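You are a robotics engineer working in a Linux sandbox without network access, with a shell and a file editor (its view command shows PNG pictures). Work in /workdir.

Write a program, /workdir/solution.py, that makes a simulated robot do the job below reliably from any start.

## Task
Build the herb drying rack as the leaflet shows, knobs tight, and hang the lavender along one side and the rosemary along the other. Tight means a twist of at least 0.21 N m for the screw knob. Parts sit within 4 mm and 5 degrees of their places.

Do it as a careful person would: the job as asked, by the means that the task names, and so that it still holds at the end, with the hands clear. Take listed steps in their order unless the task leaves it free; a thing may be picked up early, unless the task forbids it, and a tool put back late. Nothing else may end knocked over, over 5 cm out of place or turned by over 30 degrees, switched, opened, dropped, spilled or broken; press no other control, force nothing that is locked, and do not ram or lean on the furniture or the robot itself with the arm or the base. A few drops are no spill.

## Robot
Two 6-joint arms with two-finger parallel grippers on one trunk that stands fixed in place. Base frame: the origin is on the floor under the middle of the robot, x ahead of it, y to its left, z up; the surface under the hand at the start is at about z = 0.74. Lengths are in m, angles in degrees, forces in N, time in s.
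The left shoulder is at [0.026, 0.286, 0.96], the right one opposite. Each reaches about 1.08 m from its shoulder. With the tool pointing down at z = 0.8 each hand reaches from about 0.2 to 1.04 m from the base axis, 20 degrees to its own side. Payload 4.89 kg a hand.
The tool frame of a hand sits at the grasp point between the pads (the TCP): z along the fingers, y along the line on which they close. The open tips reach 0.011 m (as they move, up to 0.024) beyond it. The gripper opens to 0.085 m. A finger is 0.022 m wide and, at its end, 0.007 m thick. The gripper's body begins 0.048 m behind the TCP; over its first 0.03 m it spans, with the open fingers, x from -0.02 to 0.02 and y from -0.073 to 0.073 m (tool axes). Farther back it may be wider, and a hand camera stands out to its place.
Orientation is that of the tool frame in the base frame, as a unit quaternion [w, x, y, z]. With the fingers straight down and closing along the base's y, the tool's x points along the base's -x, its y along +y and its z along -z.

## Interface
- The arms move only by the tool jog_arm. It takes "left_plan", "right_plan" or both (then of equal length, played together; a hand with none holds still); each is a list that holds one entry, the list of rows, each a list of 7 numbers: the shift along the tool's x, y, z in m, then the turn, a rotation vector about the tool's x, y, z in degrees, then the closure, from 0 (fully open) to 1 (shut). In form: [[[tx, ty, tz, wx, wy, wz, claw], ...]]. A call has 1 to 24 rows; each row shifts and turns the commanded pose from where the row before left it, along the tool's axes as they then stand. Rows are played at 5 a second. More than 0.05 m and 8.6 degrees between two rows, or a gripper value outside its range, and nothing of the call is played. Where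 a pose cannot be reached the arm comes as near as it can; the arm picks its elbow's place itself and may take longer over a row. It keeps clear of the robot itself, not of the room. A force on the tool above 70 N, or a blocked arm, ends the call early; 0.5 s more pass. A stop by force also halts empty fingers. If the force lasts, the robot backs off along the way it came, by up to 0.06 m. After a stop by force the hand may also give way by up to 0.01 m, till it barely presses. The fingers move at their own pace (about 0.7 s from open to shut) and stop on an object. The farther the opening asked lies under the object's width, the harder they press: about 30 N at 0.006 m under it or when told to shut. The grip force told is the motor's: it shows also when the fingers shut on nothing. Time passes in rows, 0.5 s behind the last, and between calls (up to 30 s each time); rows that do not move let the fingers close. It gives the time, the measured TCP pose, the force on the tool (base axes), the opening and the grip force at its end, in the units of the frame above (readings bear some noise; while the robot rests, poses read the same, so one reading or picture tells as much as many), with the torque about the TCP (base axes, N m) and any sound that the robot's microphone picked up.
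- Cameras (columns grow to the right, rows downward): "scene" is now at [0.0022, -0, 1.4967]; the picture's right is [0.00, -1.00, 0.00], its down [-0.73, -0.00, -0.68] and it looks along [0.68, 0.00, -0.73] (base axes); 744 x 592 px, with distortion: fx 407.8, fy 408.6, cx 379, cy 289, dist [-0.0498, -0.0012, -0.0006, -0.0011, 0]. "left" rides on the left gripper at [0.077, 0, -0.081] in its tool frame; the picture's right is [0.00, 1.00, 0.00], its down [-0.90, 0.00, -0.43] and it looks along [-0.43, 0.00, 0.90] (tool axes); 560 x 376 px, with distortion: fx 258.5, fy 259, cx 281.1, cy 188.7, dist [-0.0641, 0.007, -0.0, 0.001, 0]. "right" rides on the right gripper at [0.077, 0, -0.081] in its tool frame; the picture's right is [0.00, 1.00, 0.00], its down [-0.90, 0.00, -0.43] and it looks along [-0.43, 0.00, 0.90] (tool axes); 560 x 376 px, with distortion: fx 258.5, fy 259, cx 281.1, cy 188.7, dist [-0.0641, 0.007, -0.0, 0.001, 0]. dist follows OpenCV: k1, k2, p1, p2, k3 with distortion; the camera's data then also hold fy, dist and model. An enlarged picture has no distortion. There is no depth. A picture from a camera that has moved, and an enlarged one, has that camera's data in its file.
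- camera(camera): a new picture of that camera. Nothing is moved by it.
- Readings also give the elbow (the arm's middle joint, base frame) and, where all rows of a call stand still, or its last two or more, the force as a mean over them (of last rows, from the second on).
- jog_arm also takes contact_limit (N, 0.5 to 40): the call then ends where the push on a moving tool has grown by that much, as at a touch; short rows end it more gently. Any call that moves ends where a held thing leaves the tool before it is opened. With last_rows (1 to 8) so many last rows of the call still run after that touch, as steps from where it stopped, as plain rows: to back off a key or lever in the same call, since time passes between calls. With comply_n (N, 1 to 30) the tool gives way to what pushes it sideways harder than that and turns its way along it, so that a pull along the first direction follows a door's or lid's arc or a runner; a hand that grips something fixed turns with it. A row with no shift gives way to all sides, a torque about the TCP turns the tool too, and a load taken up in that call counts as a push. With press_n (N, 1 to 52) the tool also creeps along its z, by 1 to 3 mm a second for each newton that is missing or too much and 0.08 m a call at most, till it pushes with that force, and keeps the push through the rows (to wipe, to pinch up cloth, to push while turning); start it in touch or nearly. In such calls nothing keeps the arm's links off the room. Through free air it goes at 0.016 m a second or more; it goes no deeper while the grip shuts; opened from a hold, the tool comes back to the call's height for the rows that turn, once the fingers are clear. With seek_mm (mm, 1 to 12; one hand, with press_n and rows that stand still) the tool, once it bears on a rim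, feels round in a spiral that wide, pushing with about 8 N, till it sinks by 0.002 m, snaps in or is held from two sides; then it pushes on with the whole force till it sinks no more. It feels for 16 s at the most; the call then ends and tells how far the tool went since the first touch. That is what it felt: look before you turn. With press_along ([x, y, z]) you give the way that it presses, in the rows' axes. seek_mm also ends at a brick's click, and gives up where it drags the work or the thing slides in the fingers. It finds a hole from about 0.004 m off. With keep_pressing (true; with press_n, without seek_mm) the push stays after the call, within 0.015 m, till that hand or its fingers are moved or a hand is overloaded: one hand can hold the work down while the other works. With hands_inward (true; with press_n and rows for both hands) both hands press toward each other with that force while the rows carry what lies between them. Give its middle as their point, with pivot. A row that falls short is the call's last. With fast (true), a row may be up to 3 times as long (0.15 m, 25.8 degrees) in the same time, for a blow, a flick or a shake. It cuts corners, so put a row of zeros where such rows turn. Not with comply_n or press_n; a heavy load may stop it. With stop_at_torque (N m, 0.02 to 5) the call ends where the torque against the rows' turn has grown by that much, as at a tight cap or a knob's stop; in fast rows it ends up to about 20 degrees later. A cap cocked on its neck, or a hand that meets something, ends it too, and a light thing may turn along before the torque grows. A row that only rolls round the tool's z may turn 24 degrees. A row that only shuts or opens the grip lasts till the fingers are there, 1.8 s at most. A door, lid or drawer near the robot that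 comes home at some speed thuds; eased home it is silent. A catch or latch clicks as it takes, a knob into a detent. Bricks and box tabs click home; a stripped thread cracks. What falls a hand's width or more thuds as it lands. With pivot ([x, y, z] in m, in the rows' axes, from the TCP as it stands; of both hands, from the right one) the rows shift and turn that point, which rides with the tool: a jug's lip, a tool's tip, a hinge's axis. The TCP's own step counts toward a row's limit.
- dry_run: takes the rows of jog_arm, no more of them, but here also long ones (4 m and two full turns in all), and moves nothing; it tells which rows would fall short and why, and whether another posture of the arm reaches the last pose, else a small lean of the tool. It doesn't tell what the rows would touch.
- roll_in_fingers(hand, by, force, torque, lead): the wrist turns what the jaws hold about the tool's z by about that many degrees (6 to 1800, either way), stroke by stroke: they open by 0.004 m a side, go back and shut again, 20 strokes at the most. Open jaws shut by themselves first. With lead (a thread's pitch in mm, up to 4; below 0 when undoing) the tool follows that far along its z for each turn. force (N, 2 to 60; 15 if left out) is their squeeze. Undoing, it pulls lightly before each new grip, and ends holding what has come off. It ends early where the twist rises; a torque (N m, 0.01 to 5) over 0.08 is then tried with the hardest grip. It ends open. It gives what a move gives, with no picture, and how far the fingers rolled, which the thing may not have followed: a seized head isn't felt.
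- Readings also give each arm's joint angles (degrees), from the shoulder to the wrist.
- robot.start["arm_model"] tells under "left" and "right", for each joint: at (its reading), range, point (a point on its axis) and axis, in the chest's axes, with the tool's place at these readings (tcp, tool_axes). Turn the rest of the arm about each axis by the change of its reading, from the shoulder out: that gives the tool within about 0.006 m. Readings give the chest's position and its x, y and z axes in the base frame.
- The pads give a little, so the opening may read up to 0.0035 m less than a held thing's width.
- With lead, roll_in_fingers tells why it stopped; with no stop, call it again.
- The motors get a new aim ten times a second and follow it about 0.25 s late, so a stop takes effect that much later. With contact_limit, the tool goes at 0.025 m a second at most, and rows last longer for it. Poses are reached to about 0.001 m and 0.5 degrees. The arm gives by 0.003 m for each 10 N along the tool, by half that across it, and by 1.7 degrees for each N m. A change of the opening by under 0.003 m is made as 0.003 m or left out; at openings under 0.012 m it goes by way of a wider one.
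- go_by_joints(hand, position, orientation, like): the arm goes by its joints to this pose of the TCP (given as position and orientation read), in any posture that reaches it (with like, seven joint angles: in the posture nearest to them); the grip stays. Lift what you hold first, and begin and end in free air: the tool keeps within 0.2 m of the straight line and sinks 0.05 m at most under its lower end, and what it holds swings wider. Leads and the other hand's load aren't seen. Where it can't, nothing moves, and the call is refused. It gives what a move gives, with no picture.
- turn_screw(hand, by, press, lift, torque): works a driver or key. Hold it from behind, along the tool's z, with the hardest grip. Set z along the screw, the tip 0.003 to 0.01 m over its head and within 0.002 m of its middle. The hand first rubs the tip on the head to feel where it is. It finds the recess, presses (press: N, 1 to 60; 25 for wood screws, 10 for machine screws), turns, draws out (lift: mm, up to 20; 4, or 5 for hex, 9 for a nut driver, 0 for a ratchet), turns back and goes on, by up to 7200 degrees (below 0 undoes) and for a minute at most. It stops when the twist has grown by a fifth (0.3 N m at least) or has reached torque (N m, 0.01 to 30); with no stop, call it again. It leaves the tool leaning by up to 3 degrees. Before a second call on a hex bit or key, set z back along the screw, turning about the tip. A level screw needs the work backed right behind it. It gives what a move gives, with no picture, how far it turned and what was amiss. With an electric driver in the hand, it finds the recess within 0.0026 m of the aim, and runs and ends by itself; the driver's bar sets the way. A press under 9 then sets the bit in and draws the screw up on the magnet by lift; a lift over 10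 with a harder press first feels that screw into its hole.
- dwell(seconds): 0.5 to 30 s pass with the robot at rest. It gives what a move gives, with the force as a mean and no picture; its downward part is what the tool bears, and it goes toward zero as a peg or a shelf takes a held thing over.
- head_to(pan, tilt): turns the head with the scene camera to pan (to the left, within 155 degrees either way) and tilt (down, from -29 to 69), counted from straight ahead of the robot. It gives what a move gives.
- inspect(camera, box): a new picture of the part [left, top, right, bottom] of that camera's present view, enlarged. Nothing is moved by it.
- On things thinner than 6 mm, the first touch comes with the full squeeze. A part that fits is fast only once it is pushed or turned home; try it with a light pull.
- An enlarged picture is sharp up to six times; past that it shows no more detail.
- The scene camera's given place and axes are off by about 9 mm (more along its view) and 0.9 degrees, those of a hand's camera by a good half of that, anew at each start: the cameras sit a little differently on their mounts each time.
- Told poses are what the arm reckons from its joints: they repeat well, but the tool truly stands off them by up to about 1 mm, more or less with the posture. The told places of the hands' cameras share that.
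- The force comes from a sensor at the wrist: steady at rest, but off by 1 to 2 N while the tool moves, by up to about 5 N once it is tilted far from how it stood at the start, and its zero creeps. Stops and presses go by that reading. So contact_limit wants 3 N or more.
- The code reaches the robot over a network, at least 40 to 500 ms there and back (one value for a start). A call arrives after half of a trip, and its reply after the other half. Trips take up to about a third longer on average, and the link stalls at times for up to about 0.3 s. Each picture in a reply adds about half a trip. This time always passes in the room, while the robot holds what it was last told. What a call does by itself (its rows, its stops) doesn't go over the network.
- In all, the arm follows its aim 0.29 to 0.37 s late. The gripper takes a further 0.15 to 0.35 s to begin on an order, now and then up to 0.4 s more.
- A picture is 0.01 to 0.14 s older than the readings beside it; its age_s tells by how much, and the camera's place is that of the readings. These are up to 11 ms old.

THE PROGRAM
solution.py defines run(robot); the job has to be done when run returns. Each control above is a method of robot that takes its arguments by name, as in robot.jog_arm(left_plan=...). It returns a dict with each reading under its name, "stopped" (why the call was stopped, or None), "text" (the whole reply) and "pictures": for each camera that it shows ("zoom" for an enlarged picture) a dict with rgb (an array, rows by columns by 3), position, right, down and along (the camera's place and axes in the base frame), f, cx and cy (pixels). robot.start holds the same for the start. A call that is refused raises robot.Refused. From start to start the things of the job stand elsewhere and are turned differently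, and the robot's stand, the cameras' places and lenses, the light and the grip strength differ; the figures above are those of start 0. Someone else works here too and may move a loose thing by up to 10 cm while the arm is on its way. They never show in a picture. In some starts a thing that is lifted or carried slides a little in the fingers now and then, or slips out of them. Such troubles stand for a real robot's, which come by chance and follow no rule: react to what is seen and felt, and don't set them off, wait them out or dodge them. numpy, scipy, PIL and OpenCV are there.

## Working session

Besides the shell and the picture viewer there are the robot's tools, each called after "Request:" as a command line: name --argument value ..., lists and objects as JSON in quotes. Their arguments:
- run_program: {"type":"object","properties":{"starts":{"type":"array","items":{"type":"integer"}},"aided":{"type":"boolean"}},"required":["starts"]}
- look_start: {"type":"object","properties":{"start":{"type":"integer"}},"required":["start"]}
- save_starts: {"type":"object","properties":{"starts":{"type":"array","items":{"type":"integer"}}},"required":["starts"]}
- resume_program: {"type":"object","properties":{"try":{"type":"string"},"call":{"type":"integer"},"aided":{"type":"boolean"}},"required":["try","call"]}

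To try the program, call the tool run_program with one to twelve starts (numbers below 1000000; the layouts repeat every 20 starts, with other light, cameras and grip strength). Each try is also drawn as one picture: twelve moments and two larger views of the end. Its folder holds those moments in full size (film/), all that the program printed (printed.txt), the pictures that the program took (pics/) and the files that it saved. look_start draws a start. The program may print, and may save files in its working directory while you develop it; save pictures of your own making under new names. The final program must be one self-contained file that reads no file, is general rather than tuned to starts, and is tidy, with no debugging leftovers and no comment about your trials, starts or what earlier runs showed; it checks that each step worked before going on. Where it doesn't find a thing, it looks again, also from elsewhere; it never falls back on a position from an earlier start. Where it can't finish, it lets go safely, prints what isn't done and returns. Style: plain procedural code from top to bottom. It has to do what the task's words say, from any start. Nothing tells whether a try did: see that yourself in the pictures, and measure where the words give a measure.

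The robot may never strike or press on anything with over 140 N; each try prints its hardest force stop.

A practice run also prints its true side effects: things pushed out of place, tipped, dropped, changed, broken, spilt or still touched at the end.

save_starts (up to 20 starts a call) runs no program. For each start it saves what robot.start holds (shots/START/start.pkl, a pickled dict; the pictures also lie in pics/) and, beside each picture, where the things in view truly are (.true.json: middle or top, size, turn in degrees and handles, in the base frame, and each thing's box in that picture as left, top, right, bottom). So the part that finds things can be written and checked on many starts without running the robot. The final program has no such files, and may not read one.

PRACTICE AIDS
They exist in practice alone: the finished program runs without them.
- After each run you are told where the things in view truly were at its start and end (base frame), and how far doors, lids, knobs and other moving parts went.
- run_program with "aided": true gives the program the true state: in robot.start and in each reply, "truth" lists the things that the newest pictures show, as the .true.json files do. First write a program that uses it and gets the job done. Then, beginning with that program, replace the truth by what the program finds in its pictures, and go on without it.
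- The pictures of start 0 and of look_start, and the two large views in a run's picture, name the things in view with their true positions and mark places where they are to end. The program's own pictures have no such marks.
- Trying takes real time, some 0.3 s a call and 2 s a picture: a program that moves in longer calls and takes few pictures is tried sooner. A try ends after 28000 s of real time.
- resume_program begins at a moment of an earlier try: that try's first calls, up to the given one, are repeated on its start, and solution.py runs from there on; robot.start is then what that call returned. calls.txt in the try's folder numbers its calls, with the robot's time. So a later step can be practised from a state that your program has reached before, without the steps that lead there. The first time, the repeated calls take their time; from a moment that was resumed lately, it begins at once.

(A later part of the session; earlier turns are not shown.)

Request:
run_program --starts '[41,42,43,44,46,47,48,49,50,51,52,53]' --aided true

```text
start 41: the program ran to its end; ended at 1128 s after 400 calls; force stops 0; side effects: none; picture: runs/015_start41/film.png
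truly, at the start (base frame, m): herb rack base middle [0.618, 0.085, 0.755], turned -160.0 degrees; rack post middle [0.744, 0.424, 0.848], turned -89.0 degrees; bud dish middle [0.508, 0.382, 0.753], turned -89.0 degrees; rack post middle [0.745, 0.349, 0.848], turned -89.0 degrees; bud dish middle [0.598, 0.383, 0.753], turned -89.0 degrees; slotted rail middle [0.618, 0.495, 0.75], turned 1.0 degrees; lavender bunch middle [0.532, -0.151, 0.756], turned -94.0 degrees; lavender bunch middle [0.529, -0.206, 0.756], turned -94.0 degrees; lavender bunch middle [0.526, -0.262, 0.756], turned -94.0 degrees; lavender bunch middle [0.524, -0.318, 0.756], turned -94.0 degrees; rosemary bunch middle [0.701, -0.158, 0.756], turned -94.0 degrees; rosemary bunch middle [0.699, -0.214, 0.756], turned -94.0 degrees; rosemary bunch middle [0.696, -0.27, 0.756], turned -94.0 degrees; rosemary bunch middle [0.694, -0.326, 0.756], turned -94.0 degrees; screw knob middle [0.684, 0.43, 0.754], turned 37.0 degrees; screw knob middle [0.693, 0.36, 0.754], turned 26.0 degrees
truly, at the end (base frame, m): herb rack base middle [0.618, 0.085, 0.755], turned -160.0 degrees; rack post middle [0.5, 0.041, 0.851], turned -71.0 degrees; bud dish middle [0.669, 0.104, 0.774], turned 21.0 degrees; rack post middle [0.736, 0.13, 0.851], turned -71.0 degrees; bud dish middle [0.566, 0.066, 0.774], turned 20.0 degrees; slotted rail middle [0.617, 0.085, 0.938], turned 21.0 degrees; lavender bunch middle [0.637, 0.075, 0.89], turned -47.0 degrees; lavender bunch middle [0.545, 0.041, 0.89], turned -46.0 degrees; lavender bunch middle [0.591, 0.058, 0.89], turned -47.0 degrees; lavender bunch middle [0.681, 0.092, 0.89], turned -47.0 degrees; rosemary bunch middle [0.689, 0.13, 0.89], turned -46.0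 degrees; rosemary bunch middle [0.645, 0.113, 0.89], turned -46.0 degrees; rosemary bunch middle [0.598, 0.095, 0.89], turned -47.0 degrees; rosemary bunch middle [0.554, 0.078, 0.89], turned -46.0 degrees; screw knob middle [0.5, 0.041, 0.954], turned 13.0 degrees; screw knob middle [0.736, 0.13, 0.954], turned 0.0 degrees
The rack is built and the herbs are hung.

start 42: the program ran to its end; ended at 925 s after 365 calls; force stops 0; side effects: none; picture: runs/015_start42/film.png
truly, at the start (base frame, m): herb rack base middle [0.588, 0.047, 0.755], turned -106.0 degrees; rack post middle [0.691, 0.357, 0.848], turned -91.0 degrees; bud dish middle [0.454, 0.323, 0.753], turned -91.0 degrees; rack post middle [0.69, 0.282, 0.848], turned -91.0 degrees; bud dish middle [0.544, 0.321, 0.753], turned -91.0 degrees; slotted rail middle [0.568, 0.432, 0.75], turned -1.0 degrees; lavender bunch middle [0.487, -0.199, 0.756], turned -93.0 degrees; lavender bunch middle [0.485, -0.255, 0.756], turned -93.0 degrees; lavender bunch middle [0.484, -0.311, 0.756], turned -93.0 degrees; lavender bunch middle [0.482, -0.367, 0.756], turned -93.0 degrees; rosemary bunch middle [0.657, -0.205, 0.756], turned -93.0 degrees; rosemary bunch middle [0.655, -0.261, 0.756], turned -93.0 degrees; rosemary bunch middle [0.654, -0.317, 0.756], turned -93.0 degrees; rosemary bunch middle [0.652, -0.373, 0.756], turned -93.0 degrees; screw knob middle [0.633, 0.371, 0.754], turned -87.0 degrees; screw knob middle [0.615, 0.292, 0.754], turned -144.0 degrees
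truly, at the end (base frame, m): herb rack base middle [0.588, 0.047, 0.755], turned -106.0 degrees; rack post middle [0.623, 0.168, 0.851], turned -108.0 degrees; bud dish middle [0.572, -0.006, 0.774], turned -107.0 degrees; rack post middle [0.552, -0.073, 0.851], turned -108.0 degrees; bud dish middle [0.604, 0.1, 0.774], turned -106.0 degrees; slotted rail middle [0.588, 0.047, 0.938], turned -106.0 degrees; lavender bunch middle [0.581, -0.037, 0.89], turned 8.0 degrees; lavender bunch middle [0.621, 0.101, 0.89], turned 7.0 degrees; lavender bunch middle [0.608, 0.056, 0.89], turned 6.0 degrees; lavender bunch middle [0.594, 0.009, 0.89], turned 6.0 degrees; rosemary bunch middle [0.596, 0.13, 0.89], turned 6.0 degrees; rosemary bunch middle [0.582, 0.084, 0.89], turned 7.0 degrees; rosemary bunch middle [0.569, 0.039, 0.89], turned 7.0 degrees; rosemary bunch middle [0.555, -0.008, 0.89], turned 7.0 degrees; screw knob middle [0.552, -0.073, 0.954], turned -106.0 degrees; screw knob middle [0.623, 0.168, 0.954], turned -173.0 degrees
The rack is built and the herbs are hung.

start 43: the program ran to its end; ended at 920 s after 357 calls; force stops 0; side effects: none; picture: runs/015_start43/film.png
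truly, at the start (base frame, m): herb rack base middle [0.628, 0.193, 0.755], turned -88.0 degrees; rack post middle [0.743, 0.497, 0.848], turned -90.0 degrees; bud dish middle [0.506, 0.458, 0.753], turned -90.0 degrees; rack post middle [0.743, 0.422, 0.848], turned -90.0 degrees; bud dish middle [0.596, 0.458, 0.753], turned -90.0 degrees; slotted rail middle [0.618, 0.57, 0.75], turned 0.0 degrees; lavender bunch middle [0.531, -0.046, 0.756], turned -93.0 degrees; lavender bunch middle [0.529, -0.102, 0.756], turned -93.0 degrees; lavender bunch middle [0.528, -0.158, 0.756], turned -93.0 degrees; lavender bunch middle [0.526, -0.213, 0.756], turned -93.0 degrees; rosemary bunch middle [0.701, -0.051, 0.756], turned -93.0 degrees; rosemary bunch middle [0.699, -0.107, 0.756], turned -93.0 degrees; rosemary bunch middle [0.698, -0.163, 0.756], turned -93.0 degrees; rosemary bunch middle [0.696, -0.219, 0.756], turned -93.0 degrees; screw knob middle [0.689, 0.504, 0.754], turned 72.0 degrees; screw knob middle [0.675, 0.422, 0.754], turned 90.0 degrees
truly, at the end (base frame, m): herb rack base middle [0.628, 0.193, 0.755], turned -88.0 degrees; rack post middle [0.624, 0.319, 0.851], turned -90.0 degrees; bud dish middle [0.63, 0.138, 0.774], turned -88.0 degrees; rack post middle [0.631, 0.067, 0.851], turned -90.0 degrees; bud dish middle [0.626, 0.249, 0.774], turned -88.0 degrees; slotted rail middle [0.628, 0.194, 0.938], turned -88.0 degrees; lavender bunch middle [0.646, 0.16, 0.89], turned 25.0 degrees; lavender bunch middle [0.647, 0.112, 0.89], turned 26.0 degrees; lavender bunch middle [0.643, 0.255, 0.89], turned 25.0 degrees; lavender bunch middle [0.644, 0.208, 0.89], turned 24.0 degrees; rosemary bunch middle [0.611, 0.276, 0.89], turned 25.0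 degrees; rosemary bunch middle [0.611, 0.228, 0.89], turned 24.0 degrees; rosemary bunch middle [0.612, 0.18, 0.89], turned 24.0 degrees; rosemary bunch middle [0.613, 0.132, 0.89], turned 25.0 degrees; screw knob middle [0.631, 0.068, 0.954], turned 42.0 degrees; screw knob middle [0.624, 0.319, 0.954], turned 61.0 degrees
The rack is built and the herbs are hung.

start 44: the program ran to its end; ended at 1065 s after 366 calls; force stops 0; side effects: none; picture: runs/015_start44/film.png
truly, at the start (base frame, m): herb rack base middle [0.665, -0.088, 0.755], turned 9.0 degrees; rack post middle [0.798, 0.283, 0.848], turned -89.0 degrees; bud dish middle [0.562, 0.241, 0.753], turned -89.0 degrees; rack post middle [0.799, 0.208, 0.848], turned -89.0 degrees; bud dish middle [0.652, 0.242, 0.753], turned -89.0 degrees; slotted rail middle [0.673, 0.354, 0.75], turned 1.0 degrees; lavender bunch middle [0.586, -0.251, 0.756], turned -95.0 degrees; lavender bunch middle [0.582, -0.307, 0.756], turned -95.0 degrees; lavender bunch middle [0.578, -0.363, 0.756], turned -95.0 degrees; lavender bunch middle [0.574, -0.419, 0.756], turned -95.0 degrees; rosemary bunch middle [0.755, -0.262, 0.756], turned -95.0 degrees; rosemary bunch middle [0.751, -0.318, 0.756], turned -95.0 degrees; rosemary bunch middle [0.748, -0.374, 0.756], turned -95.0 degrees; rosemary bunch middle [0.744, -0.43, 0.756], turned -95.0 degrees; screw knob middle [0.756, 0.291, 0.754], turned -72.0 degrees; screw knob middle [0.751, 0.21, 0.754], turned -141.0 degrees
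truly, at the end (base frame, m): herb rack base middle [0.665, 0.031, 0.755], turned -1.0 degrees; rack post middle [0.791, 0.029, 0.852], turned -92.0 degrees; bud dish middle [0.72, 0.029, 0.774], turned -1.0 degrees; rack post middle [0.539, 0.033, 0.851], turned -92.0 degrees; bud dish middle [0.61, 0.031, 0.774], turned -1.0 degrees; slotted rail middle [0.665, 0.031, 0.938], turned -1.0 degrees; lavender bunch middle [0.582, 0.018, 0.89], turned 110.0 degrees; lavender bunch middle [0.678, 0.015, 0.89], turned 113.0 degrees; lavender bunch middle [0.726, 0.014, 0.89], turned 111.0 degrees; lavender bunch middle [0.63, 0.017, 0.89], turned 111.0 degrees; rosemary bunch middle [0.748, 0.046, 0.89], turned 111.0 degrees; rosemary bunch middle [0.651, 0.049, 0.89], turned 112.0 degrees; rosemary bunch middle [0.605, 0.049, 0.89], turned 110.0 degrees; rosemary bunch middle [0.699, 0.046, 0.89], turned 111.0 degrees; screw knob middle [0.539, 0.033, 0.954], turned -104.0 degrees; screw knob middle [0.792, 0.029, 0.954], turned -157.0 degrees
The rack is built and the herbs are hung.

start 46: the program ran to its end; ended at 972 s after 377 calls; force stops 0; side effects: none; picture: runs/015_start46/film.png
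truly, at the start (base frame, m): herb rack base middle [0.813, 0.031, 0.755], turned -82.0 degrees; rack post middle [0.841, 0.362, 0.848], turned -89.0 degrees; bud dish middle [0.604, 0.321, 0.753], turned -89.0 degrees; rack post middle [0.841, 0.287, 0.848], turned -89.0 degrees; bud dish middle [0.694, 0.322, 0.753], turned -89.0 degrees; slotted rail middle [0.715, 0.434, 0.75], turned 1.0 degrees; lavender bunch middle [0.634, -0.219, 0.756], turned -92.0 degrees; lavender bunch middle [0.633, -0.275, 0.756], turned -92.0 degrees; lavender bunch middle [0.632, -0.331, 0.756], turned -92.0 degrees; lavender bunch middle [0.631, -0.387, 0.756], turned -92.0 degrees; rosemary bunch middle [0.804, -0.223, 0.756], turned -92.0 degrees; rosemary bunch middle [0.803, -0.279, 0.756], turned -92.0 degrees; rosemary bunch middle [0.802, -0.335, 0.756], turned -92.0 degrees; rosemary bunch middle [0.8, -0.391, 0.756], turned -92.0 degrees; screw knob middle [0.767, 0.356, 0.754], turned 14.0 degrees; screw knob middle [0.773, 0.287, 0.754], turned 91.0 degrees
truly, at the end (base frame, m): herb rack base middle [0.705, 0.051, 0.755], turned -82.0 degrees; rack post middle [0.723, -0.074, 0.851], turned -83.0 degrees; bud dish middle [0.712, -0.004, 0.774], turned -82.0 degrees; rack post middle [0.687, 0.176, 0.851], turned -83.0 degrees; bud dish middle [0.697, 0.106, 0.774], turned -82.0 degrees; slotted rail middle [0.706, 0.052, 0.938], turned -82.0 degrees; lavender bunch middle [0.727, 0.02, 0.89], turned 30.0 degrees; lavender bunch middle [0.719, 0.067, 0.89], turned 30.0 degrees; lavender bunch middle [0.734, -0.028, 0.89], turned 31.0 degrees; lavender bunch middle [0.713, 0.115, 0.89], turned 31.0 degrees; rosemary bunch middle [0.678, 0.131, 0.89], turned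 30.0 degrees; rosemary bunch middle [0.692, 0.037, 0.89], turned 30.0 degrees; rosemary bunch middle [0.685, 0.083, 0.89], turned 31.0 degrees; rosemary bunch middle [0.7, -0.012, 0.89], turned 31.0 degrees; screw knob middle [0.687, 0.176, 0.954], turned -18.0 degrees; screw knob middle [0.723, -0.074, 0.954], turned 62.0 degrees
Trying again: the lavender is no longer where it was seen.
The rack is built and the herbs are hung.

start 47: the program ran to its end; ended at 1004 s after 398 calls; force stops 0; side effects: none; picture: runs/015_start47/film.png
truly, at the start (base frame, m): herb rack base middle [0.673, 0.081, 0.755], turned -86.0 degrees; rack post middle [0.747, 0.379, 0.848], turned -90.0 degrees; bud dish middle [0.51, 0.341, 0.753], turned -90.0 degrees; rack post middle [0.747, 0.304, 0.848], turned -90.0 degrees; bud dish middle [0.596, 0.353, 0.753], turned 82.0 degrees; slotted rail middle [0.622, 0.453, 0.75], turned 0.0 degrees; lavender bunch middle [0.522, -0.15, 0.756], turned -90.0 degrees; lavender bunch middle [0.523, -0.206, 0.756], turned -90.0 degrees; lavender bunch middle [0.523, -0.262, 0.756], turned -90.0 degrees; lavender bunch middle [0.524, -0.318, 0.756], turned -90.0 degrees; rosemary bunch middle [0.692, -0.148, 0.756], turned -90.0 degrees; rosemary bunch middle [0.693, -0.204, 0.756], turned -90.0 degrees; rosemary bunch middle [0.693, -0.26, 0.756], turned -90.0 degrees; rosemary bunch middle [0.694, -0.316, 0.756], turned -90.0 degrees; screw knob middle [0.694, 0.348, 0.754], turned -144.0 degrees; screw knob middle [0.694, 0.285, 0.754], turned 159.0 degrees
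truly, at the end (base frame, m): herb rack base middle [0.673, 0.081, 0.755], turned -86.0 degrees; rack post middle [0.664, 0.206, 0.851], turned -87.0 degrees; bud dish middle [0.677, 0.026, 0.774], turned -86.0 degrees; rack post middle [0.682, -0.045, 0.851], turned -87.0 degrees; bud dish middle [0.67, 0.136, 0.774], turned 94.0 degrees; slotted rail middle [0.673, 0.081, 0.938], turned -86.0 degrees; lavender bunch middle [0.691, 0.048, 0.89], turned 28.0 degrees; lavender bunch middle [0.688, 0.094, 0.89], turned 29.0 degrees; lavender bunch middle [0.696, 0.0, 0.89], turned 25.0 degrees; lavender bunch middle [0.685, 0.144, 0.89], turned 28.0 degrees; rosemary bunch middle [0.652, 0.162, 0.89], turned 27.0 degrees; rosemary bunch middle [0.656, 0.114, 0.89], turned 26.0 degrees; rosemary bunch middle [0.659, 0.066, 0.89], turned 26.0 degrees; rosemary bunch middle [0.663, 0.019, 0.89], turned 26.0 degrees; screw knob middle [0.664, 0.206, 0.954], turned 177.0 degrees; screw knob middle [0.682, -0.045, 0.954], turned 171.0 degrees
Trying again: the knob is no longer where it was seen.
Trying again: the knob is no longer where it was seen.
Trying again: the knob is no longer where it was seen.
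Trying again: the rosemary does not sit in its place.
The rack is built and the herbs are hung.

start 48: the program ran to its end; ended at 1124 s after 381 calls; force stops 0; side effects: none; picture: runs/015_start48/film.png
truly, at the start (base frame, m): herb rack base middle [0.669, -0.06, 0.755], turned 152.0 degrees; rack post middle [0.789, 0.294, 0.848], turned -84.0 degrees; bud dish middle [0.557, 0.23, 0.753], turned -84.0 degrees; rack post middle [0.796, 0.219, 0.848], turned -84.0 degrees; bud dish middle [0.647, 0.24, 0.753], turned -84.0 degrees; slotted rail middle [0.657, 0.353, 0.75], turned 6.0 degrees; lavender bunch middle [0.584, -0.269, 0.756], turned -93.0 degrees; lavender bunch middle [0.582, -0.325, 0.756], turned -93.0 degrees; lavender bunch middle [0.58, -0.381, 0.756], turned -93.0 degrees; lavender bunch middle [0.578, -0.437, 0.756], turned -93.0 degrees; rosemary bunch middle [0.754, -0.274, 0.756], turned -93.0 degrees; rosemary bunch middle [0.752, -0.33, 0.756], turned -93.0 degrees; rosemary bunch middle [0.75, -0.386, 0.756], turned -93.0 degrees; rosemary bunch middle [0.748, -0.442, 0.756], turned -93.0 degrees; screw knob middle [0.721, 0.287, 0.754], turned 96.0 degrees; screw knob middle [0.729, 0.212, 0.754], turned 96.0 degrees
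truly, at the end (base frame, m): herb rack base middle [0.668, 0.039, 0.755], turned 172.0 degrees; rack post middle [0.544, 0.057, 0.851], turned -100.0 degrees; bud dish middle [0.723, 0.031, 0.774], turned -9.0 degrees; rack post middle [0.793, 0.02, 0.851], turned -100.0 degrees; bud dish middle [0.614, 0.047, 0.774], turned -9.0 degrees; slotted rail middle [0.669, 0.039, 0.938], turned -9.0 degrees; lavender bunch middle [0.584, 0.036, 0.89], turned 104.0 degrees; lavender bunch middle [0.68, 0.022, 0.89], turned 104.0 degrees; lavender bunch middle [0.633, 0.029, 0.89], turned 103.0 degrees; lavender bunch middle [0.727, 0.015, 0.89], turned 104.0 degrees; rosemary bunch middle [0.752, 0.044, 0.89], turned 104.0 degrees; rosemary bunch middle [0.705, 0.05, 0.89], turned 104.0 degrees; rosemary bunch middle [0.61, 0.064, 0.89], turned 105.0 degrees; rosemary bunch middle [0.658, 0.058, 0.89], turned 105.0 degrees; screw knob middle [0.544, 0.057, 0.954], turned 68.0 degrees; screw knob middle [0.793, 0.02, 0.954], turned 67.0 degrees
Trying again: the left hand was stopped: stopped in row 2 (left hand): the held thing left the tool; the commanded pose is now the measured one.
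The rack is built and the herbs are hung.

start 49: the program ran to its end; ended at 242 s after 85 calls; force stops 0; side effects: none; picture: runs/015_start49/film.png
truly, at the start (base frame, m): herb rack base middle [0.618, 0.036, 0.755], turned 172.0 degrees; rack post middle [0.742, 0.318, 0.848], turned -87.0 degrees; bud dish middle [0.507, 0.267, 0.753], turned -87.0 degrees; rack post middle [0.746, 0.243, 0.848], turned -87.0 degrees; bud dish middle [0.597, 0.272, 0.753], turned -87.0 degrees; slotted rail middle [0.614, 0.385, 0.75], turned 3.0 degrees; lavender bunch middle [0.532, -0.256, 0.756], turned -91.0 degrees; lavender bunch middle [0.532, -0.312, 0.756], turned -91.0 degrees; lavender bunch middle [0.532, -0.368, 0.756], turned -91.0 degrees; lavender bunch middle [0.532, -0.424, 0.756], turned -91.0 degrees; rosemary bunch middle [0.702, -0.256, 0.756], turned -91.0 degrees; rosemary bunch middle [0.702, -0.312, 0.756], turned -91.0 degrees; rosemary bunch middle [0.702, -0.368, 0.756], turned -91.0 degrees; rosemary bunch middle [0.702, -0.424, 0.756], turned -91.0 degrees; screw knob middle [0.674, 0.315, 0.754], turned 93.0 degrees; screw knob middle [0.678, 0.24, 0.754], turned 93.0 degrees
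truly, at the end (base frame, m): herb rack base middle [0.618, 0.036, 0.755], turned 172.0 degrees; rack post middle [0.742, 0.318, 0.848], turned -87.0 degrees; bud dish middle [0.493, 0.241, 0.753], turned -88.0 degrees; rack post middle [0.746, 0.243, 0.848], turned -87.0 degrees; bud dish middle [0.674, 0.028, 0.774], turned -9.0 degrees; slotted rail middle [0.614, 0.385, 0.75], turned 3.0 degrees; lavender bunch middle [0.532, -0.256, 0.756], turned -91.0 degrees; lavender bunch middle [0.532, -0.312, 0.756], turned -91.0 degrees; lavender bunch middle [0.532, -0.368, 0.756], turned -91.0 degrees; lavender bunch middle [0.532, -0.424, 0.756], turned -91.0 degrees; rosemary bunch middle [0.702, -0.256, 0.756], turned -91.0 degrees; rosemary bunch middle [0.702, -0.312, 0.756], turned -91.0 degrees; rosemary bunch middle [0.702, -0.368, 0.756], turned -91.0 degrees; rosemary bunch middle [0.702, -0.424, 0.756], turned -91.0 degrees; screw knob middle [0.674, 0.315, 0.754], turned 93.0 degrees; screw knob middle [0.678, 0.24, 0.754], turned 93.0 degrees
Trying again: the dish is no longer where it was seen.
Not finished: no loose dish can be found within reach.

start 50: the program ran to its end; ended at 1076 s after 416 calls; force stops 0; side effects: none; picture: runs/015_start50/film.png
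truly, at the start (base frame, m): herb rack base middle [0.823, 0.141, 0.755], turned -95.0 degrees; rack post middle [0.899, 0.441, 0.848], turned -90.0 degrees; bud dish middle [0.662, 0.401, 0.753], turned -90.0 degrees; rack post middle [0.899, 0.366, 0.848], turned -90.0 degrees; bud dish middle [0.752, 0.401, 0.753], turned -90.0 degrees; slotted rail middle [0.774, 0.514, 0.75], turned 0.0 degrees; lavender bunch middle [0.682, -0.106, 0.756], turned -91.0 degrees; lavender bunch middle [0.682, -0.162, 0.756], turned -91.0 degrees; lavender bunch middle [0.682, -0.218, 0.756], turned -91.0 degrees; lavender bunch middle [0.682, -0.274, 0.756], turned -91.0 degrees; rosemary bunch middle [0.852, -0.106, 0.756], turned -91.0 degrees; rosemary bunch middle [0.852, -0.162, 0.756], turned -91.0 degrees; rosemary bunch middle [0.852, -0.218, 0.756], turned -91.0 degrees; rosemary bunch middle [0.852, -0.274, 0.756], turned -91.0 degrees; screw knob middle [0.821, 0.409, 0.754], turned -99.0 degrees; screw knob middle [0.831, 0.366, 0.754], turned 90.0 degrees
truly, at the end (base frame, m): herb rack base middle [0.765, 0.139, 0.755], turned -95.0 degrees; rack post middle [0.754, 0.013, 0.852], turned -96.0 degrees; bud dish middle [0.759, 0.085, 0.774], turned -95.0 degrees; rack post middle [0.776, 0.265, 0.851], turned -95.0 degrees; bud dish middle [0.769, 0.194, 0.774], turned -95.0 degrees; slotted rail middle [0.766, 0.139, 0.938], turned -95.0 degrees; lavender bunch middle [0.775, 0.055, 0.89], turned 18.0 degrees; lavender bunch middle [0.784, 0.151, 0.89], turned 17.0 degrees; lavender bunch middle [0.779, 0.103, 0.89], turned 18.0 degrees; lavender bunch middle [0.787, 0.199, 0.89], turned 18.0 degrees; rosemary bunch middle [0.757, 0.222, 0.89], turned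 18.0 degrees; rosemary bunch middle [0.753, 0.175, 0.89], turned 18.0 degrees; rosemary bunch middle [0.749, 0.127, 0.89], turned 17.0 degrees; rosemary bunch middle [0.745, 0.079, 0.89], turned 17.0 degrees; screw knob middle [0.754, 0.013, 0.954], turned -110.0 degrees; screw knob middle [0.776, 0.266, 0.954], turned 58.0 degrees
Trying again: the rail is no longer where it was seen.
The rack is built and the herbs are hung.

start 51: the program ran to its end; ended at 1007 s after 360 calls; force stops 0; side effects: none; picture: runs/015_start51/film.png
truly, at the start (base frame, m): herb rack base middle [0.624, 0.13, 0.755], turned 79.0 degrees; rack post middle [0.743, 0.447, 0.848], turned -90.0 degrees; bud dish middle [0.506, 0.408, 0.753], turned -90.0 degrees; rack post middle [0.743, 0.372, 0.848], turned -90.0 degrees; bud dish middle [0.596, 0.408, 0.753], turned -90.0 degrees; slotted rail middle [0.618, 0.52, 0.75], turned 0.0 degrees; lavender bunch middle [0.535, -0.091, 0.756], turned -91.0 degrees; lavender bunch middle [0.535, -0.147, 0.756], turned -91.0 degrees; lavender bunch middle [0.535, -0.203, 0.756], turned -91.0 degrees; lavender bunch middle [0.535, -0.259, 0.756], turned -91.0 degrees; rosemary bunch middle [0.705, -0.092, 0.756], turned -91.0 degrees; rosemary bunch middle [0.705, -0.148, 0.756], turned -91.0 degrees; rosemary bunch middle [0.705, -0.204, 0.756], turned -91.0 degrees; rosemary bunch middle [0.705, -0.26, 0.756], turned -91.0 degrees; screw knob middle [0.675, 0.447, 0.754], turned 90.0 degrees; screw knob middle [0.66, 0.361, 0.754], turned 58.0 degrees
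truly, at the end (base frame, m): herb rack base middle [0.624, 0.13, 0.755], turned 79.0 degrees; rack post middle [0.649, 0.253, 0.851], turned -103.0 degrees; bud dish middle [0.613, 0.076, 0.774], turned -102.0 degrees; rack post middle [0.599, 0.007, 0.851], turned -103.0 degrees; bud dish middle [0.635, 0.185, 0.774], turned -101.0 degrees; slotted rail middle [0.625, 0.131, 0.938], turned -101.0 degrees; lavender bunch middle [0.626, 0.046, 0.89], turned 11.0 degrees; lavender bunch middle [0.644, 0.14, 0.89], turned 11.0 degrees; lavender bunch middle [0.653, 0.187, 0.89], turned 12.0 degrees; lavender bunch middle [0.634, 0.093, 0.89], turned 10.0 degrees; rosemary bunch middle [0.625, 0.216, 0.89], turned 13.0 degrees; rosemary bunch middle [0.616, 0.168, 0.89], turned 13.0 degrees; rosemary bunch middle [0.606, 0.121, 0.89], turned 11.0 degrees; rosemary bunch middle [0.596, 0.074, 0.89], turned 12.0 degrees; screw knob middle [0.599, 0.007, 0.954], turned 67.0 degrees; screw knob middle [0.649, 0.253, 0.954], turned 26.0 degrees
The rack is built and the herbs are hung.

start 52: the program ran to its end; ended at 898 s after 359 calls; force stops 0; side effects: none; picture: runs/015_start52/film.png
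truly, at the start (base frame, m): herb rack base middle [0.688, 0.019, 0.755], turned -93.0 degrees; rack post middle [0.794, 0.343, 0.848], turned -91.0 degrees; bud dish middle [0.556, 0.308, 0.753], turned -91.0 degrees; rack post middle [0.793, 0.268, 0.848], turned -91.0 degrees; bud dish middle [0.646, 0.306, 0.753], turned -91.0 degrees; slotted rail middle [0.67, 0.418, 0.75], turned -1.0 degrees; lavender bunch middle [0.582, -0.206, 0.756], turned -91.0 degrees; lavender bunch middle [0.582, -0.262, 0.756], turned -91.0 degrees; lavender bunch middle [0.582, -0.318, 0.756], turned -91.0 degrees; lavender bunch middle [0.582, -0.374, 0.756], turned -91.0 degrees; rosemary bunch middle [0.752, -0.206, 0.756], turned -91.0 degrees; rosemary bunch middle [0.752, -0.262, 0.756], turned -91.0 degrees; rosemary bunch middle [0.752, -0.318, 0.756], turned -91.0 degrees; rosemary bunch middle [0.752, -0.374, 0.756], turned -91.0 degrees; screw knob middle [0.726, 0.344, 0.754], turned 89.0 degrees; screw knob middle [0.725, 0.298, 0.754], turned 68.0 degrees
truly, at the end (base frame, m): herb rack base middle [0.688, 0.019, 0.755], turned -93.0 degrees; rack post middle [0.681, -0.106, 0.852], turned -94.0 degrees; bud dish middle [0.685, -0.036, 0.774], turned -93.0 degrees; rack post middle [0.695, 0.144, 0.851], turned -95.0 degrees; bud dish middle [0.69, 0.073, 0.774], turned -94.0 degrees; slotted rail middle [0.689, 0.019, 0.938], turned -93.0 degrees; lavender bunch middle [0.703, -0.016, 0.891], turned 21.0 degrees; lavender bunch middle [0.7, -0.063, 0.891], turned 20.0 degrees; lavender bunch middle [0.708, 0.079, 0.89], turned 20.0 degrees; lavender bunch middle [0.705, 0.031, 0.891], turned 20.0 degrees; rosemary bunch middle [0.677, 0.103, 0.89], turned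 21.0 degrees; rosemary bunch middle [0.675, 0.055, 0.891], turned 21.0 degrees; rosemary bunch middle [0.669, -0.043, 0.891], turned 19.0 degrees; rosemary bunch middle [0.672, 0.006, 0.891], turned 19.0 degrees; screw knob middle [0.695, 0.144, 0.954], turned 59.0 degrees; screw knob middle [0.681, -0.106, 0.955], turned 67.0 degrees
The rack is built and the herbs are hung.

start 53: the program ran to its end; ended at 1015 s after 400 calls; force stops 0; side effects: none; picture: runs/015_start53/film.png
truly, at the start (base frame, m): herb rack base middle [0.735, 0.081, 0.755], turned -84.0 degrees; rack post middle [0.845, 0.38, 0.848], turned -91.0 degrees; bud dish middle [0.608, 0.344, 0.753], turned -91.0 degrees; rack post middle [0.845, 0.305, 0.848], turned -91.0 degrees; bud dish middle [0.698, 0.343, 0.753], turned -91.0 degrees; slotted rail middle [0.721, 0.454, 0.75], turned -1.0 degrees; lavender bunch middle [0.627, -0.145, 0.756], turned -93.0 degrees; lavender bunch middle [0.625, -0.201, 0.756], turned -93.0 degrees; lavender bunch middle [0.623, -0.257, 0.756], turned -93.0 degrees; lavender bunch middle [0.622, -0.313, 0.756], turned -93.0 degrees; rosemary bunch middle [0.797, -0.15, 0.756], turned -93.0 degrees; rosemary bunch middle [0.795, -0.206, 0.756], turned -93.0 degrees; rosemary bunch middle [0.793, -0.262, 0.756], turned -93.0 degrees; rosemary bunch middle [0.792, -0.318, 0.756], turned -93.0 degrees; screw knob middle [0.785, 0.362, 0.754], turned -106.0 degrees; screw knob middle [0.777, 0.306, 0.754], turned 89.0 degrees
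truly, at the end (base frame, m): herb rack base middle [0.735, 0.081, 0.755], turned -84.0 degrees; rack post middle [0.748, -0.044, 0.851], turned -85.0 degrees; bud dish middle [0.742, 0.026, 0.774], turned -84.0 degrees; rack post middle [0.722, 0.206, 0.851], turned -86.0 degrees; bud dish middle [0.73, 0.135, 0.774], turned -84.0 degrees; slotted rail middle [0.736, 0.081, 0.938], turned -84.0 degrees; lavender bunch middle [0.76, 0.001, 0.89], turned 28.0 degrees; lavender bunch middle [0.755, 0.048, 0.89], turned 28.0 degrees; lavender bunch middle [0.745, 0.144, 0.89], turned 28.0 degrees; lavender bunch middle [0.75, 0.096, 0.89], turned 28.0 degrees; rosemary bunch middle [0.71, 0.162, 0.89], turned 29.0 degrees; rosemary bunch middle [0.715, 0.114, 0.89], turned 29.0 degrees; rosemary bunch middle [0.72, 0.066, 0.89], turned 28.0 degrees; rosemary bunch middle [0.726, 0.019, 0.89], turned 28.0 degrees; screw knob middle [0.722, 0.206, 0.954], turned -136.0 degrees; screw knob middle [0.748, -0.044, 0.954], turned 68.0 degrees
Trying again: the lavender is no longer where it was seen.
Trying again: the lavender is no longer where it was seen.
Trying again: the right hand fell short of its goal.
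The rack is built and the herbs are hung.
```

```bash
cd /workdir; cat dev/lg.sh; dev/lg.sh runs/015_start49 '== dish' 200 210 | grep -v '^pic' | tail -75
```

```text
#!/bin/bash
# lg.sh run 'from' nlines [width]
awk -v a="$2" 'index($0,a){f=1} f' /workdir/runs/$1/log.txt | sed -e "s/; the commanded pose.*//" -e "s/{'contact_limit': \([0-9.]*\)}/L\1/" -e "s/stopped in row \([0-9]*\) (\(left\|right\) hand): the force on the tool changed by as much as was asked/TOUCH\1/" -e 's/_outline//' -e 's/  */ /g' | head -$3 | cut -c1-${4:-150}awk: fatal: cannot open file `/workdir/runs/runs/015_start49/log.txt' for reading: No such file or directory
```

```bash
cd /workdir; dev/lg.sh 015_start49 '== dish' 200 230 | tail -100
```

```text
FIT [11] dish sup=1.00 m=32 at=[597. 270.7 762.5] yaw=-87.0 d=[-2.1 -0.2 1.5] [-0.1 0.6 3. ] err=[-0. -1.2 0.5] tilt=0
 t=62 l p=[598.1 250.2 798.3] z=[ 0.3 -0.1] yaw=-86.9 F=[0.4, 0.5, 0.1] T=[-0.09 0.04 0.01] w=67.3 g=0 
pic 12 left f=362
FIT [11, 12] dish sup=1.00 m=29 at=[597.1 270.8 761.9] yaw=-87.0 d=[-0.2 0.1 -0.6] [0. 0.2 0.1] err=[ 0.1 -1.1 -0.1] tilt=0
 t=64 l p=[597.7 250.9 769.4] z=[-0.1 0.1] yaw=-86.9 F=[-0.1, 0.6, 0.2] T=[-0.09 -0.03 0.02] w=67.3 g=0 L4.0 
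 t=67 l p=[597.7 250.9 769.6] z=[0.1 0.1] yaw=-86.9 F=[-0.4, 0.7, 0.1] T=[-0.11 -0.07 0.03] w=58.1 g=35 
 t=72 l p=[691.5 23.9 825.9] z=[-0.2 -0. ] yaw=-8.3 F=[0.0, 0.5, -0.4] T=[-0.08 -0.01 0.02] w=58.1 g=35 
pic 13 left f=231
FIT [13] dish sup=0.86 m=23 at=[672.1 27.1 818. ] yaw=-8.4 d=[ 0.1 -0.1 -0.1] [-0.1 -0.1 -0. ] err=[ 0.1 -1. -0. ] tilt=0
FIT [13] base sup=1.00 m=5 at=[618.8 35.1 768.9] yaw=-8.3 d=[ 0.5 -0.1 -0. ] [0. 0. 0.] err=[ 0.8 -0.9 -1.1] tilt=0
 t=75 l p=[692.3 24.5 800.1] z=[-0.2 -0.1] yaw=-8.3 F=[0.0, 0.6, -0.7] T=[-0.1 -0.03 0.02] w=58.1 g=35 L4.0 
 t=77 l p=[692.3 24.5 800. ] z=[-0.2 -0.1] yaw=-8.3 F=[0.1, 0.1, -0.8] T=[-0.04 -0.02 0.02] w=58.1 g=36 
miss [ 0.7 -0.2 -0. ]
 t=78 l p=[693.3 24.5 799.7] z=[-0.3 -0.1] yaw=-8.3 F=[0.2, 0.0, -0.9] T=[-0.03 -0.01 0.02] w=58.1 g=36 
miss [-0.3 -0.2 -0. ]
 t=80 l p=[693.4 24.5 790.3] z=[-0.1 0.1] yaw=-8.3 F=[0.0, 0.6, 0.4] T=[-0.09 -0.05 0.01] w=58.1 g=35 L3.0 ['TOUCH4
set_down [ 0.4 0.2 -0.3]
 t=81 l p=[693.4 24.5 790.3] z=[-0.2 0. ] yaw=-8.3 F=[0.0, 0.9, -0.4] T=[-0.13 0. 0.02] w=68.0 g=0 
 t=83 l p=[691.4 24.5 883.2] z=[0.2 0. ] yaw=-8.3 F=[0.3, -0.5, -0.4] T=[ 0.05 0.03 -0.01] w=68.0 g=0 
pic 14 left f=231
FIT [14] dish sup=1.00 m=31 at=[673.4 27. 784.1] yaw=-8.3 d=[ 0.7 -0.3 1.2] [ 0.1 0.6 -0.1] err=[-0.7 -1. 1.1] tilt=0
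confirm dish 1 [ 0.7 -0.3 1.2] [ 0.1 0.6 -0.1] 1.0
== dish -1 0 83.3
 t=88 l p=[ 754.9 -235.1 841.2] z=[10.1 -9.6] yaw=-0.9 F=[0.3, -0.3, 0.2] T=[0.01 0.02 0.02] w=68.0 g=0 
pic 15 left f=231
spot dish [[0.211, 0.722, -0.233, 0.0], [0.152, 0.72, -0.365, 90.0], [0.133, 0.717, -0.313, 90.0], [0.101, 0.82, -0.18, 96.0], [0.076, 0.77, -0.215, 24.0], [0.061, 0.815, -0.105, 90.0]]
 t=94 l p=[639.5 339. 841.4] z=[ 0.1 -0.2] yaw=23.9 F=[0.2, -0.1, 0.1] T=[0. 0.03 0. ] w=68.0 g=0 
pic 16 left f=231
spot dish [[0.161, 0.73, 0.292, 0.0]]
 t=99 l p=[ 819.3 288.1 1020.7] z=[0.3 0.3] yaw=-24.0 F=[-0.6, 0.1, -0.3] T=[-0.05 -0.09 -0.01] w=68.0 g=0 
pic 17 left f=231
spot dish [[0.107, 0.735, 0.335, 96.0], [0.101, 0.74, 0.275, 96.0], [0.053, 0.8, 0.227, 132.0], [0.059, 0.77, 0.177, 0.0]]
 t=103 l p=[ 400.7 499.6 1148.1] z=[0.3 0.3] yaw=-0.1 F=[0.2, -0.1, -0.9] T=[0. 0.02 0. ] w=68.0 g=0 
 t=103 r p=[ 400.3 -499.7 1148.9] z=[-0. -0.1] yaw=0.1 F=[-0.2, 0.1, 0.0] T=[-0.03 -0.04 -0.01] w=39.9 g=0 
pic 18 scene f=495
spot dish [[0.535, 0.49, 0.242, 90.0], [0.141, 0.508, 0.29, 0.0], [0.271, 0.715, -0.235, 0.0], [0.256, 0.473, -0.233, 0.0], [0.24, 0.535, -0.233, 0.0], [0.119, 0.78, 0.305, 162.0]]
 t=112 l p=[490.4 202.2 840.8] z=[ 0. -0.2] yaw=-89.6 F=[0.6, -0.1, 0.7] T=[0. 0.08 0.02] w=68.0 g=0 
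pic 19 left f=231
spot dish [[0.241, 0.513, 0.267, 0.0], [0.203, 0.4, 0.255, 0.0], [0.112, 0.513, 0.152, 72.0], [0.106, 0.403, 0.195, 6.0], [0.057, 0.463, 0.152, 84.0]]
 t=118 l p=[547.4 289.7 841.4] z=[-0.2 -0. ] yaw=-0.1 F=[0.8, 0.1, 0.0] T=[-0.03 0.1 0.02] w=68.0 g=0 
pic 20 left f=231
spot dish [[0.248, 0.513, 0.26, 0.0], [0.186, 0.635, 0.382, 0.0], [0.118, 0.63, 0.215, 150.0], [0.116, 0.59, 0.36, 18.0], [0.052, 0.483, 0.287, 144.0], [0.081, 0.503, 0.16, 108.0]]
 t=125 l p=[ 755.1 -235.5 840.8] z=[10.1 -9.6] yaw=-0.8 F=[0.2, 0.0, -0.1] T=[-0.02 0.01 0.02] w=68.0 g=0 
pic 21 left f=231
spot dish [[0.211, 0.722, -0.233, 0.0], [0.152, 0.72, -0.365, 90.0], [0.131, 0.717, -0.313, 90.0], [0.103, 0.82, -0.18, 96.0], [0.077, 0.77, -0.215, 24.0], [0.061, 0.815, -0.105, 90.0]]
 t=127 r p=[ 400.2 -499.8 1148.9] z=[-0. -0.1] yaw=0.1 F=[0.0, 0.3, 0.4] T=[-0.06 0. 0. ] w=39.9 g=0 
 t=132 l p=[ 666.7 300.1 1069.6] z=[-0. 0.2] yaw=-90.0 F=[0.4, -0.3, 0.0] T=[0.02 0.04 0. ] w=68.0 g=0 
pic 22 left f=231
spot dish [[0.302, 0.493, 0.242, 84.0], [0.234, 0.725, -0.215, 0.0], [0.215, 0.555, -0.208, 174.0], [0.184, 0.658, -0.205, 0.0], [0.18, 0.71, 0.012, 84.0], [0.174, 0.435, 0.375, 0.0]]
 t=139 l p=[489.3 202.9 841.9] z=[ 0.1 -0.2] yaw=-95.9 F=[0.0, 0.5, -0.7] T=[-0.1 -0.01 0.01] w=68.0 g=0 
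pic 23 left f=231
spot dish [[0.237, 0.513, 0.267, 0.0], [0.198, 0.398, 0.255, 0.0], [0.114, 0.51, 0.152, 72.0], [0.105, 0.405, 0.307, 168.0], [0.07, 0.435, 0.21, 6.0]]
 t=146 l p=[ 764.7 -215.8 840.8] z=[ 9.7 -8.6] yaw=-0.7 F=[0.3, -0.3, 0.0] T=[0.02 0.04 0.02] w=68.0 g=0 
pic 24 left f=231
spot dish [[0.209, 0.73, -0.23, 0.0], [0.169, 0.72, -0.313, 90.0], [0.124, 0.852, -0.2, 0.0], [0.097, 0.802, -0.198, 0.0], [0.075, 0.817, -0.145, 96.0], [0.067, 0.687, -0.258, 108.0]]
 t=150 l p=[ 594.3 -211.1 840.7] z=[-0.2 0.1] yaw=-6.0 F=[0.2, 0.4, -0.2] T=[-0.05 0.02 0.01] w=68.0 g=0 
pic 25 left f=231
spot dish [[0.23, 0.543, -0.23, 0.0], [0.208, 0.625, -0.233, 174.0], [0.208, 0.685, -0.23, 0.0], [0.14, 0.553, -0.313, 90.0], [0.097, 0.505, -0.265, 90.0], [0.085, 0.583, -0.26, 102.0]]
 t=153 r p=[ 400.1 -500. 1148.9] z=[-0. -0.1] yaw=0.1 F=[0.1, 0.3, 0.3] T=[-0.03 0. -0.02] w=39.9 g=0 
 t=159 l p=[ 668.3 550.7 1069.5] z=[ 0.1 -0.1] yaw=-90.0 F=[0.2, 0.0, 0.0] T=[-0.02 -0.01 0.02] w=68.0 g=0 
pic 26 left f=231
spot dish [[0.168, 0.658, 0.357, 0.0], [0.163, 0.515, 0.347, 0.0], [0.156, 0.603, 0.352, 0.0], [0.153, 0.745, 0.292, 96.0], [0.133, 0.715, 0.357, 0.0], [0.186, 0.43, 0.36, 48.0]]
 t=167 l p=[697.9 356.7 842. ] z=[-0. 0.3] yaw=-0.2 F=[0.3, -0.2, 0.3] T=[0.01 0.01 0. ] w=68.0 g=0 
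pic 27 left f=231
spot dish [[0.192, 0.775, 0.27, 0.0]]
 t=172 l p=[555.4 348.4 841.8] z=[-0.1 0.1] yaw=-0.3 F=[-0.2, 0.2, 0.6] T=[-0.05 -0.05 0.01] w=68.0 g=0 
pic 28 left f=231
spot dish [[0.25, 0.513, 0.265, 0.0], [0.206, 0.643, 0.257, 0.0], [0.116, 0.593, 0.265, 0.0]]
 t=175 l p=[642.2 352.5 841. ] z=[-0.1 0.1] yaw=-0.3 F=[-0.3, 0.8, -0.5] T=[-0.14 -0.07 0. ] w=68.0 g=0 
pic 29 left f=231
spot dish [[0.176, 0.705, 0.265, 36.0]]
 t=179 l p=[ 400. 501. 1148.5] z=[ 0. -0.2] yaw=0.2 F=[-0.1, 0.0, -0.7] T=[ 0. -0.03 0. ] w=68.0 g=0 
 t=183 r p=[ 667.4 -200.9 1069.3] z=[-0.1 -0.1] yaw=90.0 F=[0.0, 0.1, 0.7] T=[-0.04 -0.02 -0.01] w=39.9 g=0 
pic 30 right f=231
spot dish [[0.154, 0.638, 0.335, 0.0], [0.245, 0.733, -0.235, 0.0], [0.24, 0.59, -0.235, 0.0], [0.232, 0.51, -0.235, 0.0], [0.225, 0.64, 0.04, 84.0], [0.204, 0.648, -0.235, 0.0]]
 t=191 r p=[ 399.9 -500.4 1147.4] z=[ 0.1 -0.1] yaw=0.1 F=[0.0, 0.8, 0.3] T=[-0.12 -0.01 -0.03] w=39.9 g=0 
 t=195 l p=[678.3 334.3 840.9] z=[-0.1 -0.2] yaw=0.2 F=[0.3, 0.2, 0.1] T=[-0.07 0.05 0. ] w=68.0 g=0 
pic 31 left f=231
spot dish [[0.158, 0.74, 0.265, 96.0]]
 t=201 l p=[ 770.5 -235. 840.8] z=[ 12.4 -11.5] yaw=-1.2 F=[-0.1, -0.4, 0.4] T=[ 0.05 -0.02 0.04] w=68.0 g=0 
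pic 32 left f=231
spot dish [[0.217, 0.715, -0.313, 90.0], [0.206, 0.73, -0.233, 0.0], [0.157, 0.72, -0.365, 90.0], [0.108, 0.86, -0.133, 90.0], [0.106, 0.822, -0.178, 102.0], [0.099, 0.777, -0.215, 24.0]]
 t=206 l p=[ 629.2 -234.6 840.6] z=[0.3 0.2] yaw=0.0 F=[-0.4, 0.2, 0.0] T=[-0.05 -0.09 0.01] w=68.0 g=0 
pic 33 left f=231
spot dish [[0.214, 0.58, -0.235, 0.0], [0.21, 0.55, -0.313, 90.0], [0.201, 0.713, -0.235, 0.0], [0.184, 0.663, -0.235, 0.0], [0.14, 0.568, -0.35, 90.0], [0.113, 0.62, -0.265, 90.0]]
 t=212 l p=[ 400.8 499.8 1150.2] z=[ 0.1 -0.2] yaw=0.2 F=[0.6, -0.1, -0.6] T=[-0.02 0.07 0.01] w=68.0 g=0 
 t=216 r p=[ 666.8 -501.3 1067.7] z=[ 0.3 -0.1] yaw=89.9 F=[-0.3, 0.4, 0.6] T=[-0.1 -0.07 -0.02] w=39.9 g=0 
pic 34 right f=231
spot dish [[0.254, 0.738, -0.448, 0.0], [0.216, 0.55, -0.45, 0.0], [0.181, 0.488, -0.43, 84.0], [0.174, 0.688, -0.448, 0.0], [0.165, 0.638, 0.065, 90.0], [0.165, 0.6, -0.448, 0.0]]
 t=224 r p=[ 400.3 -500. 1149.1] z=[-0. -0.2] yaw=-0.5 F=[0.9, 0.4, 0.3] T=[-0.06 0.09 -0.03] w=39.9 g=0 
 t=226 r p=[ 400.4 -500. 1149. ] z=[-0.1 -0.2] yaw=-0.5 F=[1.0, 0.3, 0.6] T=[-0.05 0.11 -0.02] w=39.9 g=0 
 t=232 l p=[ 479.7 -469.1 923.3] z=[ 10.6 -22.5] yaw=-93.4 F=[1.1, -1.6, 0.2] T=[0.19 0.12 0. ] w=68.0 g=0 
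 t=233 l p=[ 480. -468.9 838.4] z=[ 9.1 -19.3] yaw=-94.2 F=[0.8, -1.2, 0.9] T=[0.18 0.1 0.01] w=68.0 g=0 
pic 35 left f=231
spot dish [[0.19, 0.495, -0.425, 174.0], [0.174, 0.585, -0.435, 0.0], [0.055, 0.445, -0.418, 162.0], [0.05, 0.543, -0.408, 138.0]]
FAILED no loose dish can be found within reach
 t=240 l p=[ 413.3 367.3 1133.7] z=[ 1.9 -4.1] yaw=-13.4 F=[0.5, -0.2, 0.4] T=[0.02 0.05 0. ] w=68.0 g=0 
 t=240 r p=[ 400.1 -499.9 1149. ] z=[-0.1 0.1] yaw=0.0 F=[0.3, 0.4, 0.9] T=[-0.07 0.03 -0.01] w=39.9 g=0 
 t=242 l p=[ 403.1 500. 1149.3] z=[0.1 0.1] yaw=0.2 F=[0.6, -0.2, -0.2] T=[0.02 0.06 0. ] w=68.0 g=0 
 t=242 r p=[ 400. -500. 1149.1] z=[-0.1 0.1] yaw=0.0 F=[0.1, 0.2, 1.1] T=[-0.06 0. -0.01] w=39.9 g=0 
```

```bash
cd /workdir; dev/lg.sh 015_start49 'STATE ready' 16 230; python3 dev/ov.py /workdir/runs/015_start49 2 9r 19r 22r 18r
```

```text
STATE ready t=28.6
== dish 1 0 28.6
 t=49 l p=[505.3 227.4 841.2] z=[0. 0.2] yaw=-90.0 F=[0.4, 0.4, 0.5] T=[-0.07 0.04 0.01] w=40.3 g=0 
pic 8 left f=231
spot dish [[0.941, 0.508, 0.265, 90.0], [0.829, 0.598, 0.27, 90.0], [0.241, 0.41, 0.262, 0.0], [0.207, 0.515, 0.145, 108.0], [0.091, 0.623, 0.227, 0.0], [0.178, 0.413, 0.21, 12.0]]
FIT [8] dish sup=1.00 m=31 at=[507.2 266.1 762.3] yaw=-86.9 d=[-1.1 -0.3 1.3] [-0.1 0.2 3.1] err=[ 0.2 -0.9 0.3] tilt=0
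 t=52 l p=[507.7 265.9 797.9] z=[0.1 0.1] yaw=-86.9 F=[0.2, -0.2, -0.1] T=[0.02 0. 0.02] w=67.3 g=0 
pic 9 left f=400
FIT [8, 9] dish sup=0.04 m=8 at=[507.2 266.1 762.2] yaw=-86.9 d=[-0. -0. -0.1] [-0. 0. 0.] err=[14.2 25.1 0.2] tilt=0
TROUBLE the dish is no longer where it was seen
== dish 1 1 52.1
 t=54 l p=[509.4 225.7 842. ] z=[0.2 0.1] yaw=-86.9 F=[-0.1, 0.5, -0.7] T=[-0.07 -0.02 0. ] w=67.3 g=0 
pic 10 left f=231
spot dish [[0.823, 0.6, 0.269, 90.0], [0.106, 0.502, 0.246, 108.0], [0.208, 0.4, 0.274, 0.0], [0.162, 0.56, 0.154, 78.0], [0.068, 0.625, 0.226, 0.0], [0.128, 0.402, 0.209, 6.0]]
FIT [10] dish sup=1.00 m=31 at=[597.2 271.1 761.7] yaw=-87.0 d=[-2.5 -2.4 0.7] [-0. -0.2 3. ] err=[ 0.2 -0.9 -0.3] tilt=0
 t=59 l p=[599.4 231. 841.7] z=[0. 0.1] yaw=-86.9 F=[0.5, 0.0, 0.1] T=[-0.04 0.05 0. ] w=67.3 g=0 
```

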